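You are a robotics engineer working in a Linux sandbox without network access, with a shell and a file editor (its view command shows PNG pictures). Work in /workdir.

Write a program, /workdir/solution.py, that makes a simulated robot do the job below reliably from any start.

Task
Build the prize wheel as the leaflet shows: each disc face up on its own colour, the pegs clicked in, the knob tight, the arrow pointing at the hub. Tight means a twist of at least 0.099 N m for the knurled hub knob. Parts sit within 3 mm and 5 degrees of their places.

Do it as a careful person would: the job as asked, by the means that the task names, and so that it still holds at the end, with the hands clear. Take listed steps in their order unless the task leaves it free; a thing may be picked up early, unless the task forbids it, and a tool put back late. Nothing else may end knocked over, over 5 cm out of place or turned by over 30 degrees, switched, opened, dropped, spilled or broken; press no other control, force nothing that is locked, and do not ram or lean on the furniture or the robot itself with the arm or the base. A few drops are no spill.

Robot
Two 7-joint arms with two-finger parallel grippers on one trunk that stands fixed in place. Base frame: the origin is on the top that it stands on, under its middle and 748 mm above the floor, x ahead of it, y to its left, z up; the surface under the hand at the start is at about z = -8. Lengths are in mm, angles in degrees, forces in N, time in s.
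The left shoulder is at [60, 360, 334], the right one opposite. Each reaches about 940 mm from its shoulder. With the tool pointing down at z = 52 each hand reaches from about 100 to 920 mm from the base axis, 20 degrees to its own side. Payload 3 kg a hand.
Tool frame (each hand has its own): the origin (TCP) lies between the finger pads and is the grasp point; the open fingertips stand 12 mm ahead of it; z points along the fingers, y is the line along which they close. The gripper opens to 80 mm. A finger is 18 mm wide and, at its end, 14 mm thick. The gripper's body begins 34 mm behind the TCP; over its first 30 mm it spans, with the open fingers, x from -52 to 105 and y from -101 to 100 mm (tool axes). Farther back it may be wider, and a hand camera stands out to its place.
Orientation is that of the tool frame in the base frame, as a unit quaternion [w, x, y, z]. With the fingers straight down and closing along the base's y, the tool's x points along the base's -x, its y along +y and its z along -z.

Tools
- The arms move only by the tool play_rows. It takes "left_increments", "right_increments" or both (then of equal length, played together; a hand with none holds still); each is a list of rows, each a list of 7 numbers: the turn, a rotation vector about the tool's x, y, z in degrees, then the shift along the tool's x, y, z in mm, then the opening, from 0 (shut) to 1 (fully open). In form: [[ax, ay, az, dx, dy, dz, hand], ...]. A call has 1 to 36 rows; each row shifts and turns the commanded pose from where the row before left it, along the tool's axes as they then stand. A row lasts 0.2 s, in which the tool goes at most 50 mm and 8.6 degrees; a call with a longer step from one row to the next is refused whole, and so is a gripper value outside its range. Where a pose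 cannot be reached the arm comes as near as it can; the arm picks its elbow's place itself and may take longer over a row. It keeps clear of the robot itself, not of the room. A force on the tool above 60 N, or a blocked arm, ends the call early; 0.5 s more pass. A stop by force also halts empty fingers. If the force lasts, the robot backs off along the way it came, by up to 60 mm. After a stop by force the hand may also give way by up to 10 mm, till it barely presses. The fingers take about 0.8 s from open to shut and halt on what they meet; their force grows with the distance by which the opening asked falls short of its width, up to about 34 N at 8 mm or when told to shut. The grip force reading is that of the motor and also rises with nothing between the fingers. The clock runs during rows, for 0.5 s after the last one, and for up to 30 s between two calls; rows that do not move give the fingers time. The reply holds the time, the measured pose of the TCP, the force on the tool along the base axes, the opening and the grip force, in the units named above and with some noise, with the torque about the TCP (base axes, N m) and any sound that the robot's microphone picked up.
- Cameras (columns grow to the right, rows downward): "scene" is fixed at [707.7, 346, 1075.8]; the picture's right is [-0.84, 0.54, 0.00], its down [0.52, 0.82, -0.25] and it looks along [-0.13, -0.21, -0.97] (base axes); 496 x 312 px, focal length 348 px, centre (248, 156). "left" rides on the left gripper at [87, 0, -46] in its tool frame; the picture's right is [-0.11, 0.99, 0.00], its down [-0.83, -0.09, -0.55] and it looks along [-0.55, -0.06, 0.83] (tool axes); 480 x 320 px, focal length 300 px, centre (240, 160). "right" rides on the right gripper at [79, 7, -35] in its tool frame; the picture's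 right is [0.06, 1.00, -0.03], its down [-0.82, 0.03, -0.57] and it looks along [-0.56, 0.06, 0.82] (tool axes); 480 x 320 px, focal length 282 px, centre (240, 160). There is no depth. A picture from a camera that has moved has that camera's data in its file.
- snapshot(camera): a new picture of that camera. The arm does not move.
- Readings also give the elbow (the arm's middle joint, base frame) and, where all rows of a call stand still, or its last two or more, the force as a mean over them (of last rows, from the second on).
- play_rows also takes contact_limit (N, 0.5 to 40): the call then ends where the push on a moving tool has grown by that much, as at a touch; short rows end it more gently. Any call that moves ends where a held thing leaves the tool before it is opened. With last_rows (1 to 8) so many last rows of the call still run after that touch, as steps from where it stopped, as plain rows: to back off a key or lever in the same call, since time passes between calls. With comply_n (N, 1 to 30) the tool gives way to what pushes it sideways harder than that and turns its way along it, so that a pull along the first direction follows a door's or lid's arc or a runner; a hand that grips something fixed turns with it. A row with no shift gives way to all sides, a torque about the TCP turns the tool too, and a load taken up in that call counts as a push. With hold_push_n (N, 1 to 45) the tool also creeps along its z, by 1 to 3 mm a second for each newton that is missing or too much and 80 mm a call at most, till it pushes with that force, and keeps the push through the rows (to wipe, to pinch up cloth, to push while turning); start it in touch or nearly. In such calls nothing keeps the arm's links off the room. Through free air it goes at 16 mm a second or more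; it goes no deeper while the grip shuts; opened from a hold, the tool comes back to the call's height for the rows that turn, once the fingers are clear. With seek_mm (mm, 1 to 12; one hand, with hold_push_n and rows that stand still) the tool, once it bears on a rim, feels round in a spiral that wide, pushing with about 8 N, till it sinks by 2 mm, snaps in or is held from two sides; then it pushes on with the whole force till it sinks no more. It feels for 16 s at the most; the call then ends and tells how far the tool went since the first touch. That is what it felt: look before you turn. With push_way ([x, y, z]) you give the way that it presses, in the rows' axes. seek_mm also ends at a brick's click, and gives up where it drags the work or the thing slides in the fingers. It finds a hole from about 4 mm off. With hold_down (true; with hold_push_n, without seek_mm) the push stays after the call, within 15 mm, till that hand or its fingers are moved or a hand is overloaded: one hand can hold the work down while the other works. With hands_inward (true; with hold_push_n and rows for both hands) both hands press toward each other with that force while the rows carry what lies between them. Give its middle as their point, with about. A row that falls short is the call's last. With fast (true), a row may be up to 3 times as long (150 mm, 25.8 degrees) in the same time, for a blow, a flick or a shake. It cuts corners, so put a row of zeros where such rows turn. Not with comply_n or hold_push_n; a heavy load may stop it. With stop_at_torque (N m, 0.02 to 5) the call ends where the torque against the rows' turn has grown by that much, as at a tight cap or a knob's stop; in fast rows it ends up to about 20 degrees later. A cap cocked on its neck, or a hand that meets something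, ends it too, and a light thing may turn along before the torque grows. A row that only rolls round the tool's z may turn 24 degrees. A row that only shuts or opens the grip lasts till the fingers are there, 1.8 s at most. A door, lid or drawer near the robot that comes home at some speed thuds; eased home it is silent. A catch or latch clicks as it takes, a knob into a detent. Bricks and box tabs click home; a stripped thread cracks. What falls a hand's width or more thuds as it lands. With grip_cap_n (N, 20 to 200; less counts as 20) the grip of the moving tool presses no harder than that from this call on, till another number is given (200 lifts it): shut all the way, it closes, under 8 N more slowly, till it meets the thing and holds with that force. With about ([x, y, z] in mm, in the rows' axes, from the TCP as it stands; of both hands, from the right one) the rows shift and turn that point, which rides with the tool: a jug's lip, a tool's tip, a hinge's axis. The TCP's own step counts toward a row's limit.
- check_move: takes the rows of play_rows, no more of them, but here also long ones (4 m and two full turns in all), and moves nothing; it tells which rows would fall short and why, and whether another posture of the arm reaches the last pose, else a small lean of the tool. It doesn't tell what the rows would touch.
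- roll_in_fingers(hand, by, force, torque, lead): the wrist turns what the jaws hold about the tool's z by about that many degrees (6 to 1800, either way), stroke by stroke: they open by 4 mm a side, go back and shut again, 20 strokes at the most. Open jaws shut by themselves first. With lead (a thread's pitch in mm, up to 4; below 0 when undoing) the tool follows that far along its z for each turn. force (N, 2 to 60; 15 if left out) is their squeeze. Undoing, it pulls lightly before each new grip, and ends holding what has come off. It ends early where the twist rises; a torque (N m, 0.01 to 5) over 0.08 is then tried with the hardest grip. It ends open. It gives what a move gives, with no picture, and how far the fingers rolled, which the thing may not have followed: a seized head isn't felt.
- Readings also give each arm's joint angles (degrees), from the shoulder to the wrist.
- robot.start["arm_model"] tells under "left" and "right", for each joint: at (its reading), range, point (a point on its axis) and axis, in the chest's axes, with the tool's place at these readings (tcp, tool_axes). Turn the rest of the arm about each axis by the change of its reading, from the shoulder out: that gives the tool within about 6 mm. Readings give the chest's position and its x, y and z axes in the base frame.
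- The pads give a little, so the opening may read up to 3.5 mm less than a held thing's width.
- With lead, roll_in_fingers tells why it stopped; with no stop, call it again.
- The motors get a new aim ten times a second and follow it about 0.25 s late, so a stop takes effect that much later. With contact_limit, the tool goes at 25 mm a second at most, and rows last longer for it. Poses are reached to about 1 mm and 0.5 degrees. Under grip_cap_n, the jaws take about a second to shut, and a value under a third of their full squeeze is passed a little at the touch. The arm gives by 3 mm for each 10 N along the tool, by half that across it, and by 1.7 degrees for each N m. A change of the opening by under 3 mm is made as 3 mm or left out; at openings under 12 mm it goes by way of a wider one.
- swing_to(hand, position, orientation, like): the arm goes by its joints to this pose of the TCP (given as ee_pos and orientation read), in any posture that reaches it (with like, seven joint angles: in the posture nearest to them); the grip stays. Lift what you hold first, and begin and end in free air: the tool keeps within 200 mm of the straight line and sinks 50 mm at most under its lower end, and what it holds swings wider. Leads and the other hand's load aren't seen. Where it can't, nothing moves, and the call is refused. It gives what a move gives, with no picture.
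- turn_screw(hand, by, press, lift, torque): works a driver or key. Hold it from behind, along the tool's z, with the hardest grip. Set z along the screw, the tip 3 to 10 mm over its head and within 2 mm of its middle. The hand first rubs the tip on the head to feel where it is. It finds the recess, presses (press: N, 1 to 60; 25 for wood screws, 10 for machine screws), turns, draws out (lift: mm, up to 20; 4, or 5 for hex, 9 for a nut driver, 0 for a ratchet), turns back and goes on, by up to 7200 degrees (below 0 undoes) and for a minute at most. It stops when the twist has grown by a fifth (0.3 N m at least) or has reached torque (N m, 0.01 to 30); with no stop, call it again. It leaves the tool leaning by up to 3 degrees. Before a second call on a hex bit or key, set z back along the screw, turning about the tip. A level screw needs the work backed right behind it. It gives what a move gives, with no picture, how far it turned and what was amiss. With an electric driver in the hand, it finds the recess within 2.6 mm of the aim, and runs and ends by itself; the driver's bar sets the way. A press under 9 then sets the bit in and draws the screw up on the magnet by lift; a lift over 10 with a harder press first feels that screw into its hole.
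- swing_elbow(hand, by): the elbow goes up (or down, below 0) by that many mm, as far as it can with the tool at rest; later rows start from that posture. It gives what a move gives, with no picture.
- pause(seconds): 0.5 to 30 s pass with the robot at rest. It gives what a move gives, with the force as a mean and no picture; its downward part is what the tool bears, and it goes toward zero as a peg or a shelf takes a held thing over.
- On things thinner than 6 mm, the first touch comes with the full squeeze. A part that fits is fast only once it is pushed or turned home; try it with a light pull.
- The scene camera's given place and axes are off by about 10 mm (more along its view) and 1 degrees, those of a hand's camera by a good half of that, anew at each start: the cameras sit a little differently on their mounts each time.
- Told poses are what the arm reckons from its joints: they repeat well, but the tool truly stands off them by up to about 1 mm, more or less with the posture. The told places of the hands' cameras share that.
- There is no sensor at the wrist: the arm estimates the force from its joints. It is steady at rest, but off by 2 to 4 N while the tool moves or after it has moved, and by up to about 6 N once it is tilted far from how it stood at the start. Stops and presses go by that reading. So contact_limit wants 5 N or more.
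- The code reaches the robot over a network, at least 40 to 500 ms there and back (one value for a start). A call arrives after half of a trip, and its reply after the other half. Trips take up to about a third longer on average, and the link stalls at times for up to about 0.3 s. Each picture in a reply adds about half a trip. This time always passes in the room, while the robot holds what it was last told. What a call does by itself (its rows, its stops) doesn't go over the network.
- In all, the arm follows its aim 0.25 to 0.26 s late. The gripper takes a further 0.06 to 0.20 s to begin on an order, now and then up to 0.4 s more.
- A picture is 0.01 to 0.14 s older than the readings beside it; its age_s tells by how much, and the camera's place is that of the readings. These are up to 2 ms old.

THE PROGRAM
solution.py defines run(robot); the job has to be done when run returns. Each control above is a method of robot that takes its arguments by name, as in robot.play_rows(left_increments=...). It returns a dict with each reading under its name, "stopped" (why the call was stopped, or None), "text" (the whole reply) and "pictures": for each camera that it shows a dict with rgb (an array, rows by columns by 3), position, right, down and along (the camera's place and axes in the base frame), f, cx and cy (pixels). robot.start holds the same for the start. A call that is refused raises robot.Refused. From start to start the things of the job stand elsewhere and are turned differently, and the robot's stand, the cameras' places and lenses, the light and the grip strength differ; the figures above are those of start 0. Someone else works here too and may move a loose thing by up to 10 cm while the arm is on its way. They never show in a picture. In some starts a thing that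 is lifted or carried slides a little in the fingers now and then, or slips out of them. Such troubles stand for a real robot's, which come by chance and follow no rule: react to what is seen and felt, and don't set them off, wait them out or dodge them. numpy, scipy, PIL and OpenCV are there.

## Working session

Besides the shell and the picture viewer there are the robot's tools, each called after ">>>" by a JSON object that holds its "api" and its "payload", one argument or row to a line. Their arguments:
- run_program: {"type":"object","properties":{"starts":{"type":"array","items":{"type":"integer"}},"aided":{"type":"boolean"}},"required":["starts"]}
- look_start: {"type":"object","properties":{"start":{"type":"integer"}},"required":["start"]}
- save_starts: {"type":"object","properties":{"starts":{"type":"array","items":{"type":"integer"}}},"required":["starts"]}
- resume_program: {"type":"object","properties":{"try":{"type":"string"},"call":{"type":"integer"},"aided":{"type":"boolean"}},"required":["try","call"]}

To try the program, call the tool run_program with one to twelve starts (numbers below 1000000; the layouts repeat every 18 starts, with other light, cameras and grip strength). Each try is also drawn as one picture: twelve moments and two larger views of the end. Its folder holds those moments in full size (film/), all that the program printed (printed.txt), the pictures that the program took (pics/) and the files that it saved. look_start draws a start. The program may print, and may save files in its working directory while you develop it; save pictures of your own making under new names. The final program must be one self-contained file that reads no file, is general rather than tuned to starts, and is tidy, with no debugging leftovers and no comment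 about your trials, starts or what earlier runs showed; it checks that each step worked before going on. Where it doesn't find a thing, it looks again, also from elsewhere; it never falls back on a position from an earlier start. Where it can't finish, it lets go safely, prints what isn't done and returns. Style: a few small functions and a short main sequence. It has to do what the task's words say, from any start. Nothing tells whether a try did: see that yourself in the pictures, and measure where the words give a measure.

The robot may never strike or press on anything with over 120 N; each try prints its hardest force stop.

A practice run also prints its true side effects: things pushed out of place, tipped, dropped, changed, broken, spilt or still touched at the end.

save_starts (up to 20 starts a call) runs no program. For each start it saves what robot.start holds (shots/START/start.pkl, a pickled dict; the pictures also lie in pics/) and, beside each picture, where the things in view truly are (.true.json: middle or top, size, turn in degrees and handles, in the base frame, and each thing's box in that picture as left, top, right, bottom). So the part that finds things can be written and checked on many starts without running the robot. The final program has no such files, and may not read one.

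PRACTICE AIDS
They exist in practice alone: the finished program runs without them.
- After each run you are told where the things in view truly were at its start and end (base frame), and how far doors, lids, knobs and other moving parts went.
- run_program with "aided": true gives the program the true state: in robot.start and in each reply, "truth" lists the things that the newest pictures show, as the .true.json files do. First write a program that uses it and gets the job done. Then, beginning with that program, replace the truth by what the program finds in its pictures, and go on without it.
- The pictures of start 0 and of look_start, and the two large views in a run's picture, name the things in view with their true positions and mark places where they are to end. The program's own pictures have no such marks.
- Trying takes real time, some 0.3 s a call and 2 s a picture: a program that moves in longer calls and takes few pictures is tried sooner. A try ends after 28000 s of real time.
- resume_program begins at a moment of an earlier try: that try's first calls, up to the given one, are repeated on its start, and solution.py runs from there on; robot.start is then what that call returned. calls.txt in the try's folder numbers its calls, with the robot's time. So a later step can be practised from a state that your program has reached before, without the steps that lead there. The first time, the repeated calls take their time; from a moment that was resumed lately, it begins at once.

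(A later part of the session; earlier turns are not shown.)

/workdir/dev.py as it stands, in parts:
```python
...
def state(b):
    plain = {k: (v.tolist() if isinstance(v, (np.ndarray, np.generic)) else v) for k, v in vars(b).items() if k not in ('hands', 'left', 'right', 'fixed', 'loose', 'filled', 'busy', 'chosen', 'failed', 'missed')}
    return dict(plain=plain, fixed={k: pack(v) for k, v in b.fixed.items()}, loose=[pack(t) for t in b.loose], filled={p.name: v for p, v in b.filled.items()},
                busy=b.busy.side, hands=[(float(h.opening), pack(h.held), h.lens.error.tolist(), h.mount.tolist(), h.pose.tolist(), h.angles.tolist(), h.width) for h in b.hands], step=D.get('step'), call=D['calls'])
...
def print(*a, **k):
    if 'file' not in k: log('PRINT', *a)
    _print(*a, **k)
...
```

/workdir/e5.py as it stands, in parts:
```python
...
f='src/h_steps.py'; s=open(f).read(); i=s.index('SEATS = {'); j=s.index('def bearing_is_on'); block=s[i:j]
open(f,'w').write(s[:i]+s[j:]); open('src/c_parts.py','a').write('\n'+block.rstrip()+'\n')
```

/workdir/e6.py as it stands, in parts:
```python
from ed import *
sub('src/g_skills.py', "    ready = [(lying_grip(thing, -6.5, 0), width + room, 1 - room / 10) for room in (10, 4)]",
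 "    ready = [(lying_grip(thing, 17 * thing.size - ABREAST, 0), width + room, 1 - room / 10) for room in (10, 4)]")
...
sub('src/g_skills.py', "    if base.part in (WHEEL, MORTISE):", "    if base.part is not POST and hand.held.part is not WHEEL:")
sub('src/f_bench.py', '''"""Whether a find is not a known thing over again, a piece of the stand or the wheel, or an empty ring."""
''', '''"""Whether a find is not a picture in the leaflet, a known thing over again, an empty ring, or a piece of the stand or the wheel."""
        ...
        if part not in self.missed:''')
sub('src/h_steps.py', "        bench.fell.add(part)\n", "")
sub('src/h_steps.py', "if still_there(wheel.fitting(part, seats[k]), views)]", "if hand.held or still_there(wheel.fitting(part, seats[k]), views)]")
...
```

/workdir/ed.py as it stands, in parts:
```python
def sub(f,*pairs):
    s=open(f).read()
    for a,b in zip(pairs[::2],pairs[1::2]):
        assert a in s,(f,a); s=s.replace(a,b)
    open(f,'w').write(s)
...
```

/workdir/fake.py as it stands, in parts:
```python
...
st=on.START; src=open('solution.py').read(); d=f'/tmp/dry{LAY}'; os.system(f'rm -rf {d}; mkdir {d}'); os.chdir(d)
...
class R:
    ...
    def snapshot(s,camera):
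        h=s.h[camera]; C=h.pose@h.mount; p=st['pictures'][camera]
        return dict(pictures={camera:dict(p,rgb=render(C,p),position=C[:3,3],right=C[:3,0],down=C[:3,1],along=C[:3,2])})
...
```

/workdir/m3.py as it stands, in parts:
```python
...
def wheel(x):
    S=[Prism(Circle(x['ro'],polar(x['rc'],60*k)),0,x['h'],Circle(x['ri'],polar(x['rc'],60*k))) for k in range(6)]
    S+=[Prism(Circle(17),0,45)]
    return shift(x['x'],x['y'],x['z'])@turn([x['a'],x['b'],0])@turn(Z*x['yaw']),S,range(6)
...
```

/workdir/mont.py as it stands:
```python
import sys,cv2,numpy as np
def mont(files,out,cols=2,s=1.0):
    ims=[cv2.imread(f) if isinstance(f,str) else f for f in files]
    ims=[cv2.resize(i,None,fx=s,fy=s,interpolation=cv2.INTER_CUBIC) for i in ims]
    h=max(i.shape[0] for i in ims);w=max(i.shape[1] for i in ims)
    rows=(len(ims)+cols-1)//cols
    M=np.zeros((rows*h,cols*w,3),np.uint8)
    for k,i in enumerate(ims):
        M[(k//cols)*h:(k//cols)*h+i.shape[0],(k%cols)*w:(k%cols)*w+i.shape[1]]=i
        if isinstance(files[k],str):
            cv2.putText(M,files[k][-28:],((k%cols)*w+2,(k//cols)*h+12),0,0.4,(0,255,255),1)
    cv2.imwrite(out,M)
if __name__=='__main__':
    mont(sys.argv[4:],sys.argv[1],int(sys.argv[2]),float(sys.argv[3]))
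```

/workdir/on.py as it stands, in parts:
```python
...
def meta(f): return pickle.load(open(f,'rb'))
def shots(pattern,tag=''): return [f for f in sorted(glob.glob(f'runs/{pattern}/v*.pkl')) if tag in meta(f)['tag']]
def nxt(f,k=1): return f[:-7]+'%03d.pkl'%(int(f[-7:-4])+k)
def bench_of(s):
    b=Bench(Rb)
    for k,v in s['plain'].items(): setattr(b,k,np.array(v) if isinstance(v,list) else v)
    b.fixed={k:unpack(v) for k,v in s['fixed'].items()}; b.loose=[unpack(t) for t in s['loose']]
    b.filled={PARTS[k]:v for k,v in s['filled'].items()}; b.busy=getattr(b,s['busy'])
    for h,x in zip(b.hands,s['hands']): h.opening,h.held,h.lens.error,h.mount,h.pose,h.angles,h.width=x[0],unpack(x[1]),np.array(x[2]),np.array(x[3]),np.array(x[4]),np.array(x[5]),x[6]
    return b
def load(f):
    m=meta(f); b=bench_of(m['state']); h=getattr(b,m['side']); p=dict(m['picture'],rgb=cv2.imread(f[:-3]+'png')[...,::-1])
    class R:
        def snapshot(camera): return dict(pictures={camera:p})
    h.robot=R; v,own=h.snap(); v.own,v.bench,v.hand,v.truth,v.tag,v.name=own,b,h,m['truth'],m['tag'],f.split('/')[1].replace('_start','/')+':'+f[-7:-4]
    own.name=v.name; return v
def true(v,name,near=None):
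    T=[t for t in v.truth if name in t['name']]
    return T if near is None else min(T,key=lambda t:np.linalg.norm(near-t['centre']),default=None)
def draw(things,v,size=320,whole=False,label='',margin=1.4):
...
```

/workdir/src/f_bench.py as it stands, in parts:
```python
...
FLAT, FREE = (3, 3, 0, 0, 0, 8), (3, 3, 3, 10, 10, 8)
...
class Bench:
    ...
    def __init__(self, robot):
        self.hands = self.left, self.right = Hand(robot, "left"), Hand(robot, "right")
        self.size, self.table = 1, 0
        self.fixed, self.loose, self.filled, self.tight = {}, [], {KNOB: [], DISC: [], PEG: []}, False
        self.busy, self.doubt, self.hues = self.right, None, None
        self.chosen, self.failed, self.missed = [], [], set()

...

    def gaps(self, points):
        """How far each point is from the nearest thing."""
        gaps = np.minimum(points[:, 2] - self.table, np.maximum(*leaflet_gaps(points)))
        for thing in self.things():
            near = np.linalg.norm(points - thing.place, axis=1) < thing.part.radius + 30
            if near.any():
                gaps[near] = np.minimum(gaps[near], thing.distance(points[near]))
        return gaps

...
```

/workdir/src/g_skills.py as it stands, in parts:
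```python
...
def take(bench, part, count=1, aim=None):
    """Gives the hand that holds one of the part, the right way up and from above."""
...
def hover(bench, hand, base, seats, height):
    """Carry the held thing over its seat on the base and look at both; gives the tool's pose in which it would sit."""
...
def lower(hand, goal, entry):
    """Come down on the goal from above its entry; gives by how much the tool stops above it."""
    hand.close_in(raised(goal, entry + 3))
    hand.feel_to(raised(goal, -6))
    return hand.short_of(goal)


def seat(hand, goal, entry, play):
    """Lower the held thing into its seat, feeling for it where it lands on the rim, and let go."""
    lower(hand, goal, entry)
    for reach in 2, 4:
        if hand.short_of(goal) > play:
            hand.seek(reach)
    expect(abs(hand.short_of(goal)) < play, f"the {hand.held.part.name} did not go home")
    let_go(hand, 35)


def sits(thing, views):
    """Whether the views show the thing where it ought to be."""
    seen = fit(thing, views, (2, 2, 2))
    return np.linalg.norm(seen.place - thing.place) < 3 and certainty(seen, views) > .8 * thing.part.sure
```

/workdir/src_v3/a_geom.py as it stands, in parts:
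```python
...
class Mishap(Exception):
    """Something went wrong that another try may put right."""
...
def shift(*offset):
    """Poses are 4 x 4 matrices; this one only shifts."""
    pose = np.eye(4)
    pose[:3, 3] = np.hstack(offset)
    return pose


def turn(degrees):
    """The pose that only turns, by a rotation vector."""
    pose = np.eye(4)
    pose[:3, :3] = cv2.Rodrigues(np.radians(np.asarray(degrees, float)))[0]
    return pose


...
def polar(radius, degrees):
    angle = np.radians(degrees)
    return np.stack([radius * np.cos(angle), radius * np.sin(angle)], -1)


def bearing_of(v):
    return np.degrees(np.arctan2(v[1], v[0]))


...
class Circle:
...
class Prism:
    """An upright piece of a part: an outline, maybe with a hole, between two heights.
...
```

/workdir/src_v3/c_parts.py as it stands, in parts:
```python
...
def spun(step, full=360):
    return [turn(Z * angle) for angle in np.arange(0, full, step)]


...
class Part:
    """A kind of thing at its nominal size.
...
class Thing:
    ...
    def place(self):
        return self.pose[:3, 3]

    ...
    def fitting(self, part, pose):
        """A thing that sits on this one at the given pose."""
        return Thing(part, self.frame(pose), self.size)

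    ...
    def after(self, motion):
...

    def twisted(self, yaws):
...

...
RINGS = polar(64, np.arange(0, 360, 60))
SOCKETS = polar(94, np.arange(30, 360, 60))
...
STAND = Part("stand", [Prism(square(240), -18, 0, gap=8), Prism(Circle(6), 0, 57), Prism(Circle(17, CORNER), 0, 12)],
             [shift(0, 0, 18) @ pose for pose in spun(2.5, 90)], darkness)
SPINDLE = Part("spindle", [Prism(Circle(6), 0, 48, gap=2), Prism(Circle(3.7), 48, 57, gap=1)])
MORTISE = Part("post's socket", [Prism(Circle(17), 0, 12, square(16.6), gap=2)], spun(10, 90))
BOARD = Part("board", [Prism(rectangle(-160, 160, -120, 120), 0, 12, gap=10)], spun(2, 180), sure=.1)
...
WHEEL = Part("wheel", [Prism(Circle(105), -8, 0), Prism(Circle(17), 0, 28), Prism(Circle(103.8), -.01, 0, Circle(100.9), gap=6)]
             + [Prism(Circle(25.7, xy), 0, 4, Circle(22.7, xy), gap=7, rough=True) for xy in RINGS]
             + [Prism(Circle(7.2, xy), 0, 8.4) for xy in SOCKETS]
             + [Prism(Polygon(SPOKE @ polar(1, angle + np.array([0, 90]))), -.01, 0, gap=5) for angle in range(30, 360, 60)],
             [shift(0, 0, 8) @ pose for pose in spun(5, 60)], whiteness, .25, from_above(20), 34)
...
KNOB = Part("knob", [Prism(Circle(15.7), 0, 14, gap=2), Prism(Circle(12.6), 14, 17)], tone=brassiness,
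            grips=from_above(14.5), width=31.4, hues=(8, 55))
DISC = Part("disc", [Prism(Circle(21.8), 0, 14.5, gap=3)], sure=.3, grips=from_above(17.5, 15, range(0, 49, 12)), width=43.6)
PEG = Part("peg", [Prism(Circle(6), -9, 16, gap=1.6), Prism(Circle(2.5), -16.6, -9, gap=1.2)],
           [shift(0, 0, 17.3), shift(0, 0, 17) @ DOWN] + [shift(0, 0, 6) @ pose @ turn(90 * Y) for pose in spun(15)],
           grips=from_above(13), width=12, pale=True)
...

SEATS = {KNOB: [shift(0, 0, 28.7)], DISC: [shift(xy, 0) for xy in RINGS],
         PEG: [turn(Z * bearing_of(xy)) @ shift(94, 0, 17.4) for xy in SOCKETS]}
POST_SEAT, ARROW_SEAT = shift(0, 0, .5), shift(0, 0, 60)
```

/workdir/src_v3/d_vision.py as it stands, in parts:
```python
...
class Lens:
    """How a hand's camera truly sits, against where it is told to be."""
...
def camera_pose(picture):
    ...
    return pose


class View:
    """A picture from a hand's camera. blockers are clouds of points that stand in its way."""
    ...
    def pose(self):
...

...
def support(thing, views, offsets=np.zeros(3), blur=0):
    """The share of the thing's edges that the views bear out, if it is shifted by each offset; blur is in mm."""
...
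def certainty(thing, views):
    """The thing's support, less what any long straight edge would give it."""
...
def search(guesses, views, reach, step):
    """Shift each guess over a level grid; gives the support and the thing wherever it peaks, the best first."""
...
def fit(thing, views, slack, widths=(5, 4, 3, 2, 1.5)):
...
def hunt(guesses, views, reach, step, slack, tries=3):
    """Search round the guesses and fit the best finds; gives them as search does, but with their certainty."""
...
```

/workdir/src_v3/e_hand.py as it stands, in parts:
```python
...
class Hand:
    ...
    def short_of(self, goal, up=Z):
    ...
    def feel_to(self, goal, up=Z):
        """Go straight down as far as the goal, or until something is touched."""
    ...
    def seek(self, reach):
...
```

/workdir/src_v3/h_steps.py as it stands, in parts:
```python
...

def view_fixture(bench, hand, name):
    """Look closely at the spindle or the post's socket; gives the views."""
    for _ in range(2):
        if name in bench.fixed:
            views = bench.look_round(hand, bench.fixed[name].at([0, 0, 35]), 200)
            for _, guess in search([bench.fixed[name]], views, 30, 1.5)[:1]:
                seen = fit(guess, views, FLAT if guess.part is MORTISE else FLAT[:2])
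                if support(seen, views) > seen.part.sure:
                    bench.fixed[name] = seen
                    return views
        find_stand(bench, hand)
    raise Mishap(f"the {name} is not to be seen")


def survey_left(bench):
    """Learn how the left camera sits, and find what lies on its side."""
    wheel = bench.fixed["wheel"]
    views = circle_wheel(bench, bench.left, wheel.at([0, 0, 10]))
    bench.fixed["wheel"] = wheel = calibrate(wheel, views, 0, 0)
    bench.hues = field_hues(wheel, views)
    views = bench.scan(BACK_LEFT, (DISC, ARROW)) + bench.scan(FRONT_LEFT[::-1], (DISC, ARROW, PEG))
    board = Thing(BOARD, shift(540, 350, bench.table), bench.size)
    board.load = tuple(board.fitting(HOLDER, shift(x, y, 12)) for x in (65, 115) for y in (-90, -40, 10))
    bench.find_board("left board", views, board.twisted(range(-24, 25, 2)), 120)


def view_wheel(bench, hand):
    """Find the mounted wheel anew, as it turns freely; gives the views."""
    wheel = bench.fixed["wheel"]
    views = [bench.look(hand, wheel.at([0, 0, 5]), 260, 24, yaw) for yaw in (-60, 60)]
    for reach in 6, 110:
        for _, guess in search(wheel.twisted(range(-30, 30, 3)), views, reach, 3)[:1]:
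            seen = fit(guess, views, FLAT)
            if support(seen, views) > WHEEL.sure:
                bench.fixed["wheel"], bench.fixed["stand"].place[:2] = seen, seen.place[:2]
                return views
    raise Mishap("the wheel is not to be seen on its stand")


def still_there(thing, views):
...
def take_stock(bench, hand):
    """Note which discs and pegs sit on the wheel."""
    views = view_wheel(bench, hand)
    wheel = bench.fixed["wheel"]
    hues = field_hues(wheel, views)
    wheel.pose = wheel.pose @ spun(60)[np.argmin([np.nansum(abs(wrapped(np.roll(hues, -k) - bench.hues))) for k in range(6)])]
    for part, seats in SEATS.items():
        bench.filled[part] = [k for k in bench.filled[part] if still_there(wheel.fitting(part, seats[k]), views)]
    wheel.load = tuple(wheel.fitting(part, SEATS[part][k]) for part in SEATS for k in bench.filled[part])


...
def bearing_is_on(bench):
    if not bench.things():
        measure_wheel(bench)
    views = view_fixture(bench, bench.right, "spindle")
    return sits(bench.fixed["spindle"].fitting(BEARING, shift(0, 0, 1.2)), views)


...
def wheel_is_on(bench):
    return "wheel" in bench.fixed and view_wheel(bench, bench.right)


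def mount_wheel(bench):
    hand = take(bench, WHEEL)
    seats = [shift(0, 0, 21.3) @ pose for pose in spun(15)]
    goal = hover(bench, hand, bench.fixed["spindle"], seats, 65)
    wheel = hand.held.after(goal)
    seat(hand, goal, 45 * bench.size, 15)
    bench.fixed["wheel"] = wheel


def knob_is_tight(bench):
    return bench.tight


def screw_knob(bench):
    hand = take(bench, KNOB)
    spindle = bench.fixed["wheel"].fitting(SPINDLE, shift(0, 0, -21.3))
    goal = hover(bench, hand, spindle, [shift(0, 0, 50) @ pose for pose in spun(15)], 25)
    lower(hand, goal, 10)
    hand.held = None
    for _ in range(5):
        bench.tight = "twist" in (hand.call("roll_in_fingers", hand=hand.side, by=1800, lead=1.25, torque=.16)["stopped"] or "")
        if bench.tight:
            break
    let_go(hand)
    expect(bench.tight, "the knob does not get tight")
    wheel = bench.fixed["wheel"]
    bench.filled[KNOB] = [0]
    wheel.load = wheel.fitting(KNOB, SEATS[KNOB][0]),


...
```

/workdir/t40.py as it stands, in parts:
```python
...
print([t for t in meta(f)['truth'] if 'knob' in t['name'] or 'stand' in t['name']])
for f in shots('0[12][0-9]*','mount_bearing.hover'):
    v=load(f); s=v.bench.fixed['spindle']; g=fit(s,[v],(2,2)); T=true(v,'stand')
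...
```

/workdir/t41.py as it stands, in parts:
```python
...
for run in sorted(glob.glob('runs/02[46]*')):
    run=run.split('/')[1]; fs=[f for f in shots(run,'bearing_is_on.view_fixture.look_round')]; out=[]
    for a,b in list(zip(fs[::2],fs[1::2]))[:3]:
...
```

View /tmp/m.png

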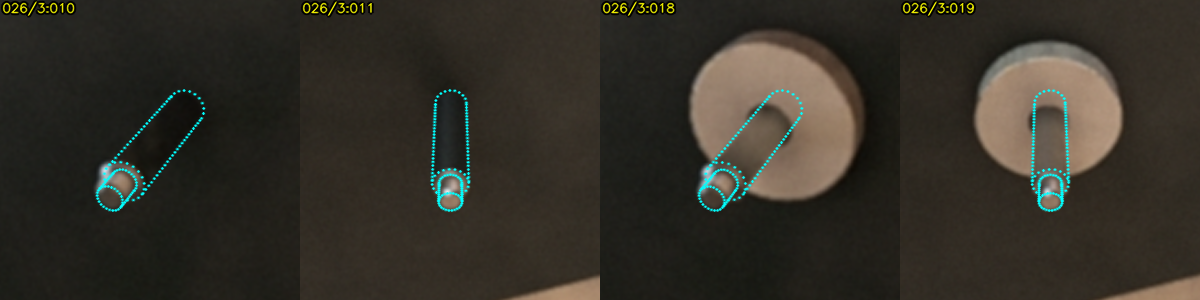

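```bash
cd /workdir && cat > t42.py <<'E'
from on import *
P2=Part("spindle", [Prism(Circle(6), 13, 48, gap=2), Prism(Circle(3.7), 48, 57, gap=1)])
res={}
for run in sorted(glob.glob('runs/026*')):
    run=run.split('/')[1]; fs=[f for f in shots(run,'bearing_is_on.view_fixture.look_round')]
    for i,(a,b) in enumerate(list(zip(fs[::2],fs[1::2]))[:2]):
        vs=[load(a),load(b)]
        for j,P in enumerate((SPINDLE,P2)):
            s=replace(vs[0].bench.fixed['spindle'],part=P)
            g=fit(search([s],vs,30,1.5)[0][1],vs,FLAT[:2]); res.setdefault((i,j,'true'),[]).append(support(g,vs))
            res.setdefault((i,j,'err'),[]).append(np.linalg.norm(g.place[:2]-true(vs[0],'stand')[0]['centre'][:2]))
            for d in (0,90,180,270,135):
              for far in (45,100):
                r=search([g.after(shift(polar(far,d),0))],vs,30,1.5)[:1]
                if r: res.setdefault((i,j,'false'),[]).append(support(fit(r[0][1],vs,FLAT[:2]),vs))
    v=load(shots(run,'mount_bearing.hover')[0])
    for j,P in enumerate((SPINDLE,P2)): res.setdefault(('hover',j,''),[]).append(support(fit(replace(v.bench.fixed['spindle'],part=P),[v],(2,2)),[v]))
for k,v in res.items(): print(k,np.percentile(v,[0,50,90,100]))
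E
cat > t43.py <<'E'
from on import *
ims=[]
for run in sorted(glob.glob('runs/026*')):
    run=run.split('/')[1]; out=[]
    for f in shots(run):
        m=meta(f)
        if m['side']!='scene': continue
        b=bench_of(m['state']); p=dict(m['picture'],rgb=cv2.imread(f[:-3]+'png')[...,::-1]); v=View(p,camera_pose(p),Lens(),[]); v.name=f[5:]
        t0=time.time(); r=hunt(b.fixed['stand'].twisted(range(-30,31,3)),[v],130,5,(5,5,0,0,0,3))
        T=[t for t in m['truth'] if 'stand' in t['name']]
        out.append(f"{m['tag'][:7]} {r[0][0]:.2f} {np.round(r[0][1].place[:2]-T[0]['centre'][:2]) if T else ''}" if r else 'none')
        if r and 'mount_wheel' in m['tag']: ims.append(draw([r[0][1]],v,240,margin=1.6))
    print(run[4:],*out,f'{time.time()-t0:.1f}',sep='|')
mont(ims,'/tmp/m.png',4)
E
./py t42.py & ./py t43.py > /tmp/o43; wait; cat /tmp/o43
```

```text
(0, 0, 'true') [0.29 0.33 0.35 0.35]
(0, 0, 'err') [0.11 0.42 1.   1.09]
(0, 0, 'false') [0.29 0.33 0.35 0.35]
(0, 1, 'true') [0.26 0.3  0.31 0.32]
(0, 1, 'err') [0.12 0.52 0.83 0.95]
(1, 0, 'true') [0.19 0.23 0.25 0.25]
(1, 0, 'err') [0.07 0.41 0.87 1.85]
(1, 1, 'true') [0.24 0.27 0.28 0.29]
(1, 1, 'err') [0.1  0.41 0.86 1.85]
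('hover', 0, '') [0.4  0.46 0.48 0.52]
('hover', 1, '') [0.21 0.38 0.4  0.42]
(0, 1, 'false') [0.28 0.3  0.32 0.32]
(1, 1, 'false') [0.09 0.26 0.28 0.29]
start0|bearing 0.26 [-11.   4.]|mount_b 0.22 [-11.   3.]|bearing 0.26 [-11.   4.]|mount_w 0.21 [-12.   3.]|0.3
start1|bearing 0.42 [ 3. 18.]|mount_b 0.35 [ 3. 18.]|bearing 0.42 [ 3. 18.]|mount_w 0.25 [ 3. 18.]|0.3
start10|bearing 0.33 [-3. -4.]|mount_b 0.32 [-3. -4.]|bearing 0.32 [-2. -5.]|mount_w 0.28 [-3. -5.]|0.3
start11|bearing 0.33 [-12. -30.]|mount_b 0.30 [-12. -30.]|bearing 0.33 [-12. -30.]|mount_w 0.29 [-11. -29.]|0.3
start14|bearing 0.33 [ 19. -15.]|mount_b 0.30 [ 19. -15.]|bearing 0.30 [ 19. -16.]|mount_w 0.23 [ 18. -15.]|0.3
start15|bearing 0.28 [ 1. 10.]|mount_b 0.29 [ 1. 10.]|bearing 0.26 [ 1. 10.]|mount_w 0.21 [ 1. 10.]|0.3
start16|bearing 0.32 [-2.  7.]|mount_b 0.26 [-2.  7.]|bearing 0.33 [-2.  7.]|mount_w 0.25 [-3.  7.]|0.3
start3|bearing 0.34 [ 7. 10.]|mount_b 0.29 [ 7. 10.]|0.3
start4|bearing 0.47 [-1.  1.]|mount_b 0.42 [-1.  1.]|bearing 0.47 [-1. -0.]|mount_w 0.33 [-2.  0.]|0.3
start5|bearing 0.34 [-13.  -7.]|mount_b 0.29 [-13.  -7.]|bearing 0.33 [-12.  -7.]|mount_w 0.28 [-13.  -6.]|0.3
start6|bearing 0.22 [39. 27.]|mount_b 0.20 [39. 26.]|bearing 0.23 [39. 27.]|mount_w 0.21 [38. 26.]|0.3
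start8|bearing 0.46 [-23. -14.]|mount_b 0.41 [-23. -14.]|bearing 0.46 [-23. -14.]|mount_w 0.34 [-23. -14.]|0.3
```

View /tmp/m.png

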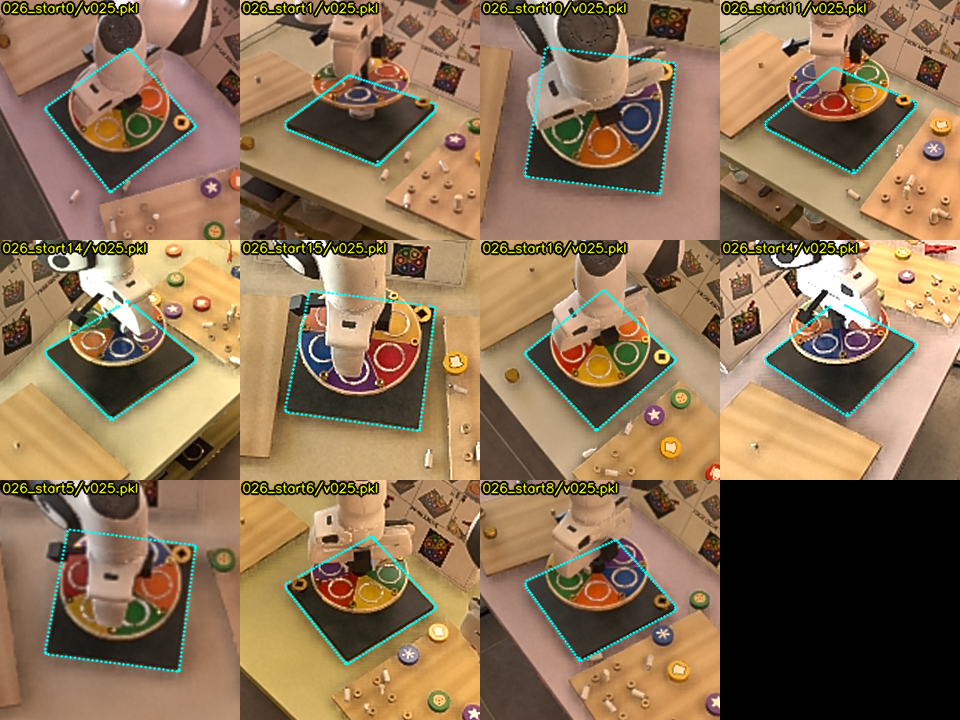

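```bash
cd /workdir && cat > e8.py <<'E'
from ed import *
sub('src/c_parts.py', '[Prism(Circle(6), 0, 48, gap=2), Prism(Circle(3.7), 48, 57, gap=1)])', '[Prism(Circle(6), 13, 48, gap=2), Prism(Circle(3.7), 48, 57, gap=1)], sure=.15)')
sub('src/g_skills.py', '''    for reach in 2, 4:
        if hand.short_of(goal) > play:
            hand.seek(reach)
''', '''    for reach in 2, 4:
        if hand.short_of(goal) > play:
            hand.feel_to(goal)
        if hand.short_of(goal) > play:
            hand.seek(reach)
''')
sub('src/f_bench.py', '''        self.size, self.table = 1, 0
''', '''        self.robot, self.size, self.table, self.scene_error = robot, 1, 0, None
''', '''    def gaps(self, points):''', '''    def move_stand(self, spindle_xy):
        change = shift(spindle_xy - self.fixed["spindle"].place[:2], 0)
        self.fixed = {name: thing if thing.part is BOARD else thing.after(change) for name, thing in self.fixed.items()}

    def gaps(self, points):''')
sub('src/h_steps.py', '''def view_fixture(''', '''def stand_from_afar(bench):
    """Where the fixed camera sees the stand's middle, if it does."""
    picture = bench.robot.snapshot(camera="scene")["pictures"]["scene"]
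    view = View(picture, camera_pose(picture), Lens(), [])
    found = hunt(bench.fixed["stand"].twisted(range(-45, 45, 3)), [view], 160, 5, (5, 5, 0, 0, 0, 3))
    return found[0][1].place[:2] if found and found[0][0] > .6 * STAND.sure else np.full(2, np.nan)


def view_fixture(''',
'''                bench.fixed["wheel"], bench.fixed["stand"].place[:2] = seen, seen.place[:2]
''', '''                bench.move_stand(seen.place[:2])
                bench.fixed["wheel"] = seen
''',
'''    views = view_fixture(bench, bench.right, "spindle")
''', '''    views = view_fixture(bench, bench.right, "spindle")
    bench.scene_error = stand_from_afar(bench) - bench.fixed["spindle"].place[:2]
''',
'''def mount_wheel(bench):
    hand = take(bench, WHEEL)
    seats = [shift(0, 0, 21.3) @ pose for pose in spun(15)]
    goal = hover(bench, hand, bench.fixed["spindle"], seats, 65)
''', '''def mount_wheel(bench):
    """The wheel blocks the hand's camera, so the fixed one has to tell whether the stand was moved meanwhile."""
    hand, spindle = take(bench, WHEEL), bench.fixed["spindle"]
    goal = hover(bench, hand, spindle, [shift(0, 0, 21.3) @ pose for pose in spun(15)], 65)
    seen = stand_from_afar(bench) - bench.scene_error
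    if np.linalg.norm(seen - spindle.place[:2]) > 5:
        bench.move_stand(seen)
        raise Mishap("the stand is no longer where it was")
''')
sub('dev.py', "('hands', 'left',", "('robot', 'hands', 'left',")
E
./py e8.py; grep -n "snapshot" -A14 fake.py | head -50; cat smoke.sh
```

```text
87:    def snapshot(s,camera):
88-        h=s.h[camera]; C=h.pose@h.mount; p=st['pictures'][camera]
89-        return dict(pictures={camera:dict(p,rgb=render(C,p),position=C[:3,3],right=C[:3,0],down=C[:3,1],along=C[:3,2])})
90-if 'fold' in OPT:
91-    tb=traceback.format_exc
92-run(R()); _print('cpu',round(time.process_time()),[(t.part.name[:2],*np.round(t.place-stand.place).astype(int).tolist()) for t in W if t.part.width])
#!/bin/bash
cd /workdir; timeout 570 ./py fake.py $1 > /tmp/a.txt 2>&1 &
timeout 570 ./py fake.py $2 > /tmp/b.txt 2>&1; wait; for f in a b; do uniq -c /tmp/$f.txt | tail -n 14 | cut -c4-400; done
```

```bash
cd /workdir && cat > t44.py <<'E'
from on import *
for run in sorted(glob.glob('runs/024*')+glob.glob('runs/019*')+glob.glob('runs/017*')):
    run=run.split('/')[1]; out=[]
    for tag in 'wheel_is_on.view_wheel','discs_are_in.view_wheel':
        fs=shots(run,tag)[:2]
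        if len(fs)<2: continue
        vs=[load(f) for f in fs]; w=load(nxt(fs[1])).bench.fixed['wheel']; k=w.fitting(KNOB,SEATS[KNOB][0]); s=fit(k,vs,(2,2,2))
        out.append(f"{sits(k,vs)} c {certainty(s,vs):.2f} s {support(s,vs):.2f} {np.round(s.place-k.place,1)}")
    print(run,*out,sep=' | ')
E
./py t44.py; sed -n 1,86p fake.py | cut -c1-220
```

```text
017_start18 | False c 0.09 s 0.11 [ 0.   1.1 -2.4]
017_start19 | False c -0.02 s 0.01 [-0.5 -0.4  1.5]
017_start24 | False c 0.09 s 0.10 [ 0.2 -2.1  5.5]
017_start25 | False c -0.04 s -0.01 [0.8 0.5 0.3]
019_start18 | False c 0.07 s 0.07 [-1.1 -1.3  1.7]
019_start19 | False c 0.06 s 0.07 [ 0.5  0.4 -2.4]
019_start24 | False c 0.08 s 0.09 [-0.3 -1.2  2.6]
019_start27 | False c 0.02 s 0.04 [ 0.4  0.6 -2.1]
024_start10 | False c 0.00 s 0.03 [ 0.9 -0.6  1.2] | True c 0.31 s 0.33 [ 0.3  0.3 -2. ]
024_start12 | False c 0.02 s 0.04 [ 0.4  0.2 -1.9] | True c 0.44 s 0.46 [-0.4  0.4 -1.1]
024_start13 | False c 0.01 s 0.04 [ 0.5 -1.5  2.9] | True c 0.35 s 0.38 [-0.   0.3 -0.7]
024_start16
024_start17 | False c -0.05 s -0.03 [ 0.6 -0.  -2.8] | True c 0.41 s 0.42 [ 0.2  0.5 -2.2]
024_start2 | False c 0.02 s 0.06 [2.2 1.5 3.7] | True c 0.37 s 0.39 [-0.9 -0.9  1.8]
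024_start7 | False c -0.03 s -0.02 [-0.6 -0.3  0.3] | True c 0.44 s 0.45 [-1.2 -0.3  0.6]
024_start9 | False c 0.00 s 0.03 [ 0.3 -0.6  0.2] | True c 0.41 s 0.42 [-0.1  0.7 -1.3]
# crude offline world for smoke tests: ./py fake.py layout [slip=part:n] [flip=1]
import pickle,glob,os,time,sys
import on
LAY=int(sys.argv[1]); OPT=dict(x.split('=') for x in sys.argv[2:]); T=on.starts()[LAY]; TB=on.TABLE[LAY%18]
st=on.START; src=open('solution.py').read(); d=f'/tmp/dry{LAY}'; os.system(f'rm -rf {d}; mkdir {d}'); os.chdir(d)
exec(compile(src,'/workdir/solution.py','exec'))
get=lambda n:[t for t in T if n in t['name']]
s=get('stand')[0]['size'][0]/240; W=[]; COL=dict(red=(190,30,25),orange=(225,105,30),yellow=(220,175,30),green=(30,120,55),blue=(45,70,150),purple=(100,50,130))
def add(part,xy,z,yaw,col,pre=np.eye(4)):
    t=Thing(part,shift(xy[0],xy[1],z)@turn(Z*yaw)@pre,s); t.col=col; W.append(t); return t
x=get('stand')[0]; stand=add(STAND,x['centre'],TB+18*s,x['yaw'],(50,48,42)); mort=stand.fitting(MORTISE,shift(CORNER,0)@turn(225*Z)); mort.col=(190,140,50); W.append(mort)
x=get('six-col')[0]; wheel=add(WHEEL,x['centre'],TB+20.2*s,x['yaw'],(170,120,60)); add(BOARD,(x['centre'][0]+45,x['centre'][1]),TB,0,(205,150,85)); add(BOARD,(545,350),TB,0,(205,150,85))
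c=np.array(x['centre'][:2]); add(BEARING,c+(170,70),TB+12.2*s,0,(215,195,160)); add(KNOB,c+(175,-10),TB+12.2*s,0,(170,115,20)); add(POST,c+(165,-75),TB+12.2*s,20,(160,110,55))
lev=lambda xy:TB+12.2*s*(abs(xy[0]-545)<160*s and abs(xy[1]-350)<120*s)
for x in get('disc'): add(DISC,x['centre'],lev(x['centre']),0,COL[x['name'].split()[0]],shift(0,0,14.5*s)@DOWN if 'flip' in OPT and 'blue' in x['name'] else np.eye(4))
for i in range(6): add(PEG,(585+50*(i%3),285+100*(i//3)),TB+12.2*s+(17.3 if i<4 else 6)*s,70*i,(215,195,160),turn(90*Y*(i>3)))
x=get('arrow')[0]; add(ARROW,x['centre'],lev(x['centre']),x['yaw'],(200,35,25))
up=stand.fitting(Part('x',[Prism(Circle(6),13,48),Prism(Circle(3.7),48,57)]),np.eye(4)); up.col=(170,165,150); W.append(up)
def render(C,p):
    im=np.zeros((640,960,3),np.uint8); im[:]=(150,150,110); eye=C[:3,3]; Ci=inverse(C)
    def poly(P,col):
        q=moved(Ci,P)
        if q[:,2].max()<5: return
        if q[:,2].min()<5:
            o=[]
            for a,b in zip(q,np.roll(q,-1,0)):
                if a[2]>=5:o.append(a)
                if (a[2]>=5)!=(b[2]>=5): o.append(a+(b-a)*(5-a[2])/(b[2]-a[2]))
            q=np.array(o)
        cv2.fillPoly(im,[(((q[:,:2]/q[:,2:]*p['f']+[p['cx'],p['cy']])*2-.5)*8).astype(np.int32)],[int(c) for c in col],cv2.LINE_8,3)
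    rim=lambda o:o.points if isinstance(o,Polygon) else o.rim(max(1,o.radius/6))[0]
    for t in sorted(W,key=lambda t:(t.part is not BOARD,t.part is not STAND,t.at(t.part.skin)[:,2].min())):
        e=t.local(eye); prisms=sorted(t.part.prisms,key=lambda q:q.top*(1 if e[2]>0 else -1))
        for k,q in enumerate(prisms):
            col=np.array(t.col,float); xy=rim(q.outline)
            if t.part is WHEEL and k: col=np.array((35,30,25) if q.top>20 else (190,140,50) if q.top>5 else (235,220,200),float)
            if t.part is STAND and k: col=np.array((170,165,150.))
            for a,b in zip(xy,np.roll(xy,-1,0)):
                n=unit(np.array([b[1]-a[1],a[0]-b[0]]))
                if n@(e[:2]-a)>0 and q.top-q.foot>.1: poly(t.at([(*a,q.foot),(*b,q.foot),(*b,q.top),(*a,q.top)]),col*(.78+.12*n[0]))
            z=q.top if e[2]>q.top else q.foot
            if q.foot<e[2]<q.top: continue
            if q.hole and t.part is WHEEL: h=rim(q.hole); poly(t.at(at_height(np.vstack([xy,xy[:1],h[:1],h[::-1]]),z)),col)
            else:
                poly(t.at(at_height(xy,z)),col)
                if q.hole: poly(t.at(at_height(rim(q.hole),z)),col*.4)
            if t.part is WHEEL and not k:
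                for i,cc in enumerate(COL.values()): poly(t.at(at_height(np.vstack([(0,0),polar(104,60*i+np.arange(-30,31,5))]),0)),cc)
            if t.part is DISC and z: poly(t.at(at_height(Circle(10).rim(6)[0],z)),(240,225,200))
    im=cv2.resize(im,(480,320),interpolation=cv2.INTER_AREA); return np.clip(im+np.random.randn(*im.shape)*2,0,255).astype(np.uint8)
class R:
    start=st; Refused=KeyError
    def __init__(s): s.h={k:Hand(s,k) for k in('left','right')}; s.t=0; s.own={}; s.slip=OPT.get('slip','').split(',')
    def reply(s,side,**k):
        h=s.h[side]; return dict({side+'_ee_pos':h.pose[:3,3].round(1),side+'_orientation':np.roll(Rotation.from_matrix(h.pose[:3,:3]).as_quat(),1),side+'_joint angles':h.angles,side+'_ft_force':[0,0,0],side+'_gripper_wi
    def floor(s,t):
        if t.part in (BEARING,WHEEL,KNOB) and np.linalg.norm((t.place-stand.place)[:2])<4: return stand.place[2]+t.size*{BEARING:1.2,WHEEL:13.3,KNOB:50}[t.part]
        if t.part is ARROW and np.linalg.norm((t.place-mort.place)[:2])<4: return stand.place[2]+60*t.size
        return max([lev(t.middle),TB]+[o.at([0,0,o.part.prisms[0].top])[2] for o in W if o is not t and o.part in (STAND,WHEEL,BOARD) and o.part.prisms[0].outline.distance(o.local(t.middle)[:2])<0])
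    def gap(s,t): return t.at(t.part.skin)[:,2].min()-s.floor(t)
    def play_rows(s,**k):
        side='left' if 'left_increments' in k else 'right'; h=s.h[side]; s.t+=.6; m=3 if k.get('fast') else 1
        for r in k[side+'_increments']:
            assert np.linalg.norm(r[:3])<=8.6*m and np.linalg.norm(r[3:6])<=50*m+1e-9 and 0<=r[6]<=1,r
            new=h.pose@shift(r[3:6])@turn(r[:3]); t=s.own.get(side); s.t+=.2
            if t: t.pose=new@inverse(h.pose)@t.pose
            h.pose=new; q=h.joints.solve(h.pose,h.angles)
            if q is None: log('UNREACHABLE',h.pose[:3,3])
            else: h.angles=q
            if t and r[6]>0:
                del s.own[side]
                if t not in s.own.values(): t.pose=raised(t.pose,-s.gap(t))
            elif t and m>1 and t.part.name in s.slip and s.gap(t)>30 and abs(r[3])+abs(r[4])>20:
                s.slip.remove(t.part.name); del s.own[side]; h.width=0
                if t.part in (POST,PEG): t.pose=shift(t.place)@turn(40*Z)@turn(90*Y)
                t.pose=raised(t.pose,-s.gap(t)); return s.reply(side,stopped='the held thing left the tool')
            elif t and 'contact_limit' in k and s.gap(t)<0:
                g=s.gap(t); t.pose=raised(t.pose,-g); h.pose=raised(h.pose,-g); return s.reply(side,stopped='touch')
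            if not t and r[6]==0 and h.width>0:
                for o in W:
                    if o.part.width and o.distance(moved(h.pose,[[0,0,8],[0,5,8],[0,10,8],[5,0,8],[-5,0,8]])).min()<0: s.own[side]=o
            h.width=s.own[side].part.width*s.own[side].size if side in s.own else r[6]*80
        return s.reply(side,heard='snap' if 'click' in stack() else None)
    def roll_in_fingers(s,hand,**k): return s.reply(hand,stopped='the twist rose')
    def pause(s,**k): return dict(s.reply('left'),**s.reply('right'))
    def swing_to(s,hand,position,orientation,like): s.h[hand].angles=np.array(like); s.h[hand].pose[:3,3]=position; return s.reply(hand)
```

```bash
cd /workdir && cat > e9.py <<'E'
from ed import *
sub('src/c_parts.py', '''SEATS = {KNOB: [shift(0, 0, 28.7)], DISC: [shift(xy, 0) for xy in RINGS],
         PEG: [turn(Z * bearing_of(xy)) @ shift(94, 0, 17.4) for xy in SOCKETS]}
POST_SEAT, ARROW_SEAT = shift(0, 0, .5), shift(0, 0, 60)''', '''SEATS = {DISC: [shift(xy, 0) for xy in RINGS], PEG: [turn(Z * bearing_of(xy)) @ shift(94, 0, 17.4) for xy in SOCKETS]}
KNOB_SEAT, POST_SEAT, ARROW_SEAT = shift(0, 0, 28.7), shift(0, 0, .5), shift(0, 0, 60)''')
sub('src/f_bench.py', '{KNOB: [], DISC: [], PEG: []}', '{DISC: [], PEG: []}')
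sub('src/h_steps.py', '''    wheel.load = tuple(wheel.fitting(part, SEATS[part][k]) for part in SEATS for k in bench.filled[part])''',
'''    wheel.load = wheel.fitting(KNOB, KNOB_SEAT), *(wheel.fitting(part, SEATS[part][k]) for part in SEATS for k in bench.filled[part])''',
'''def knob_is_tight(bench):
    return bench.tight
''', '''def knob_is_tight(bench):
    views = view_wheel(bench, bench.right)
    return bench.tight and still_there(bench.fixed["wheel"].fitting(KNOB, KNOB_SEAT), views)
''',
'''    wheel = bench.fixed["wheel"]
    lower(hand, hover(bench, hand, wheel, [SEATS[KNOB][0] @ pose for pose in spun(15)], 25), 10)
''', '''    lower(hand, hover(bench, hand, bench.fixed["wheel"], [KNOB_SEAT @ pose for pose in spun(15)], 25), 10)
''',
'''    bench.filled[KNOB] = [0]
    wheel.load = wheel.fitting(KNOB, SEATS[KNOB][0]),
''', '',
'''        view_wheel(bench, bench.right)
        survey_left(bench)''', '''        survey_left(bench)''')
sub('fake.py', "        h=s.h[camera]; C=h.pose@h.mount; p=st['pictures'][camera]\n", "        p=st['pictures'][camera]; C=camera_pose(p) if camera=='scene' else s.h[camera].pose@s.h[camera].mount\n")
E
./py e9.py; python3 build.py limit=2400 && ./smoke.sh "9 flip=1" "10 slip=bearing,wheel,post,disc,knob"
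```

```text
1563 lines
   1 end 695.8000000000201 calls 533 pics 142
   1 cpu 118 [('wh', 0, 0, 20), ('be', 0, 0, 1), ('kn', 0, 0, 47), ('po', -57, 117, 0), ('di', 50, -34, 20), ('di', 4, 60, 20), ('di', -50, 34, 20), ('di', 54, 26, 20), ('di', -54, -26, 20), ('di', -4, -60, 20), ('pe', 88, -6, 36), ('pe', -50, -73, 36), ('pe', -88, 6, 36), ('pe', 38, -79, 36), ('pe', 49, 73, 36), ('pe', -39, 79, 36), ('ar', -57, 117, 57)]
   1 Mishap: the bearing slipped out of the fingers
   1 Mishap: the wheel slipped out of the fingers
   1 Mishap: the knob slipped out of the fingers
   1 Mishap: the disc slipped out of the fingers
   1 Mishap: the post slipped out of the fingers
   1 end 859.000000000046 calls 677 pics 195
   1 cpu 180 [('wh', 0, 0, 20), ('be', 0, 0, 1), ('kn', 0, 0, 47), ('po', -93, 93, 0), ('di', -52, -30, 20), ('di', 53, -30, 20), ('di', 53, 30, 20), ('di', 0, -60, 20), ('di', 0, 60, 20), ('di', -52, 30, 20), ('pe', -44, -76, 36), ('pe', 44, -76, 36), ('pe', 89, 0, 36), ('pe', -89, 0, 36), ('pe', -45, 76, 36), ('pe', 44, 77, 36), ('ar', -92, 92, 57)]
```

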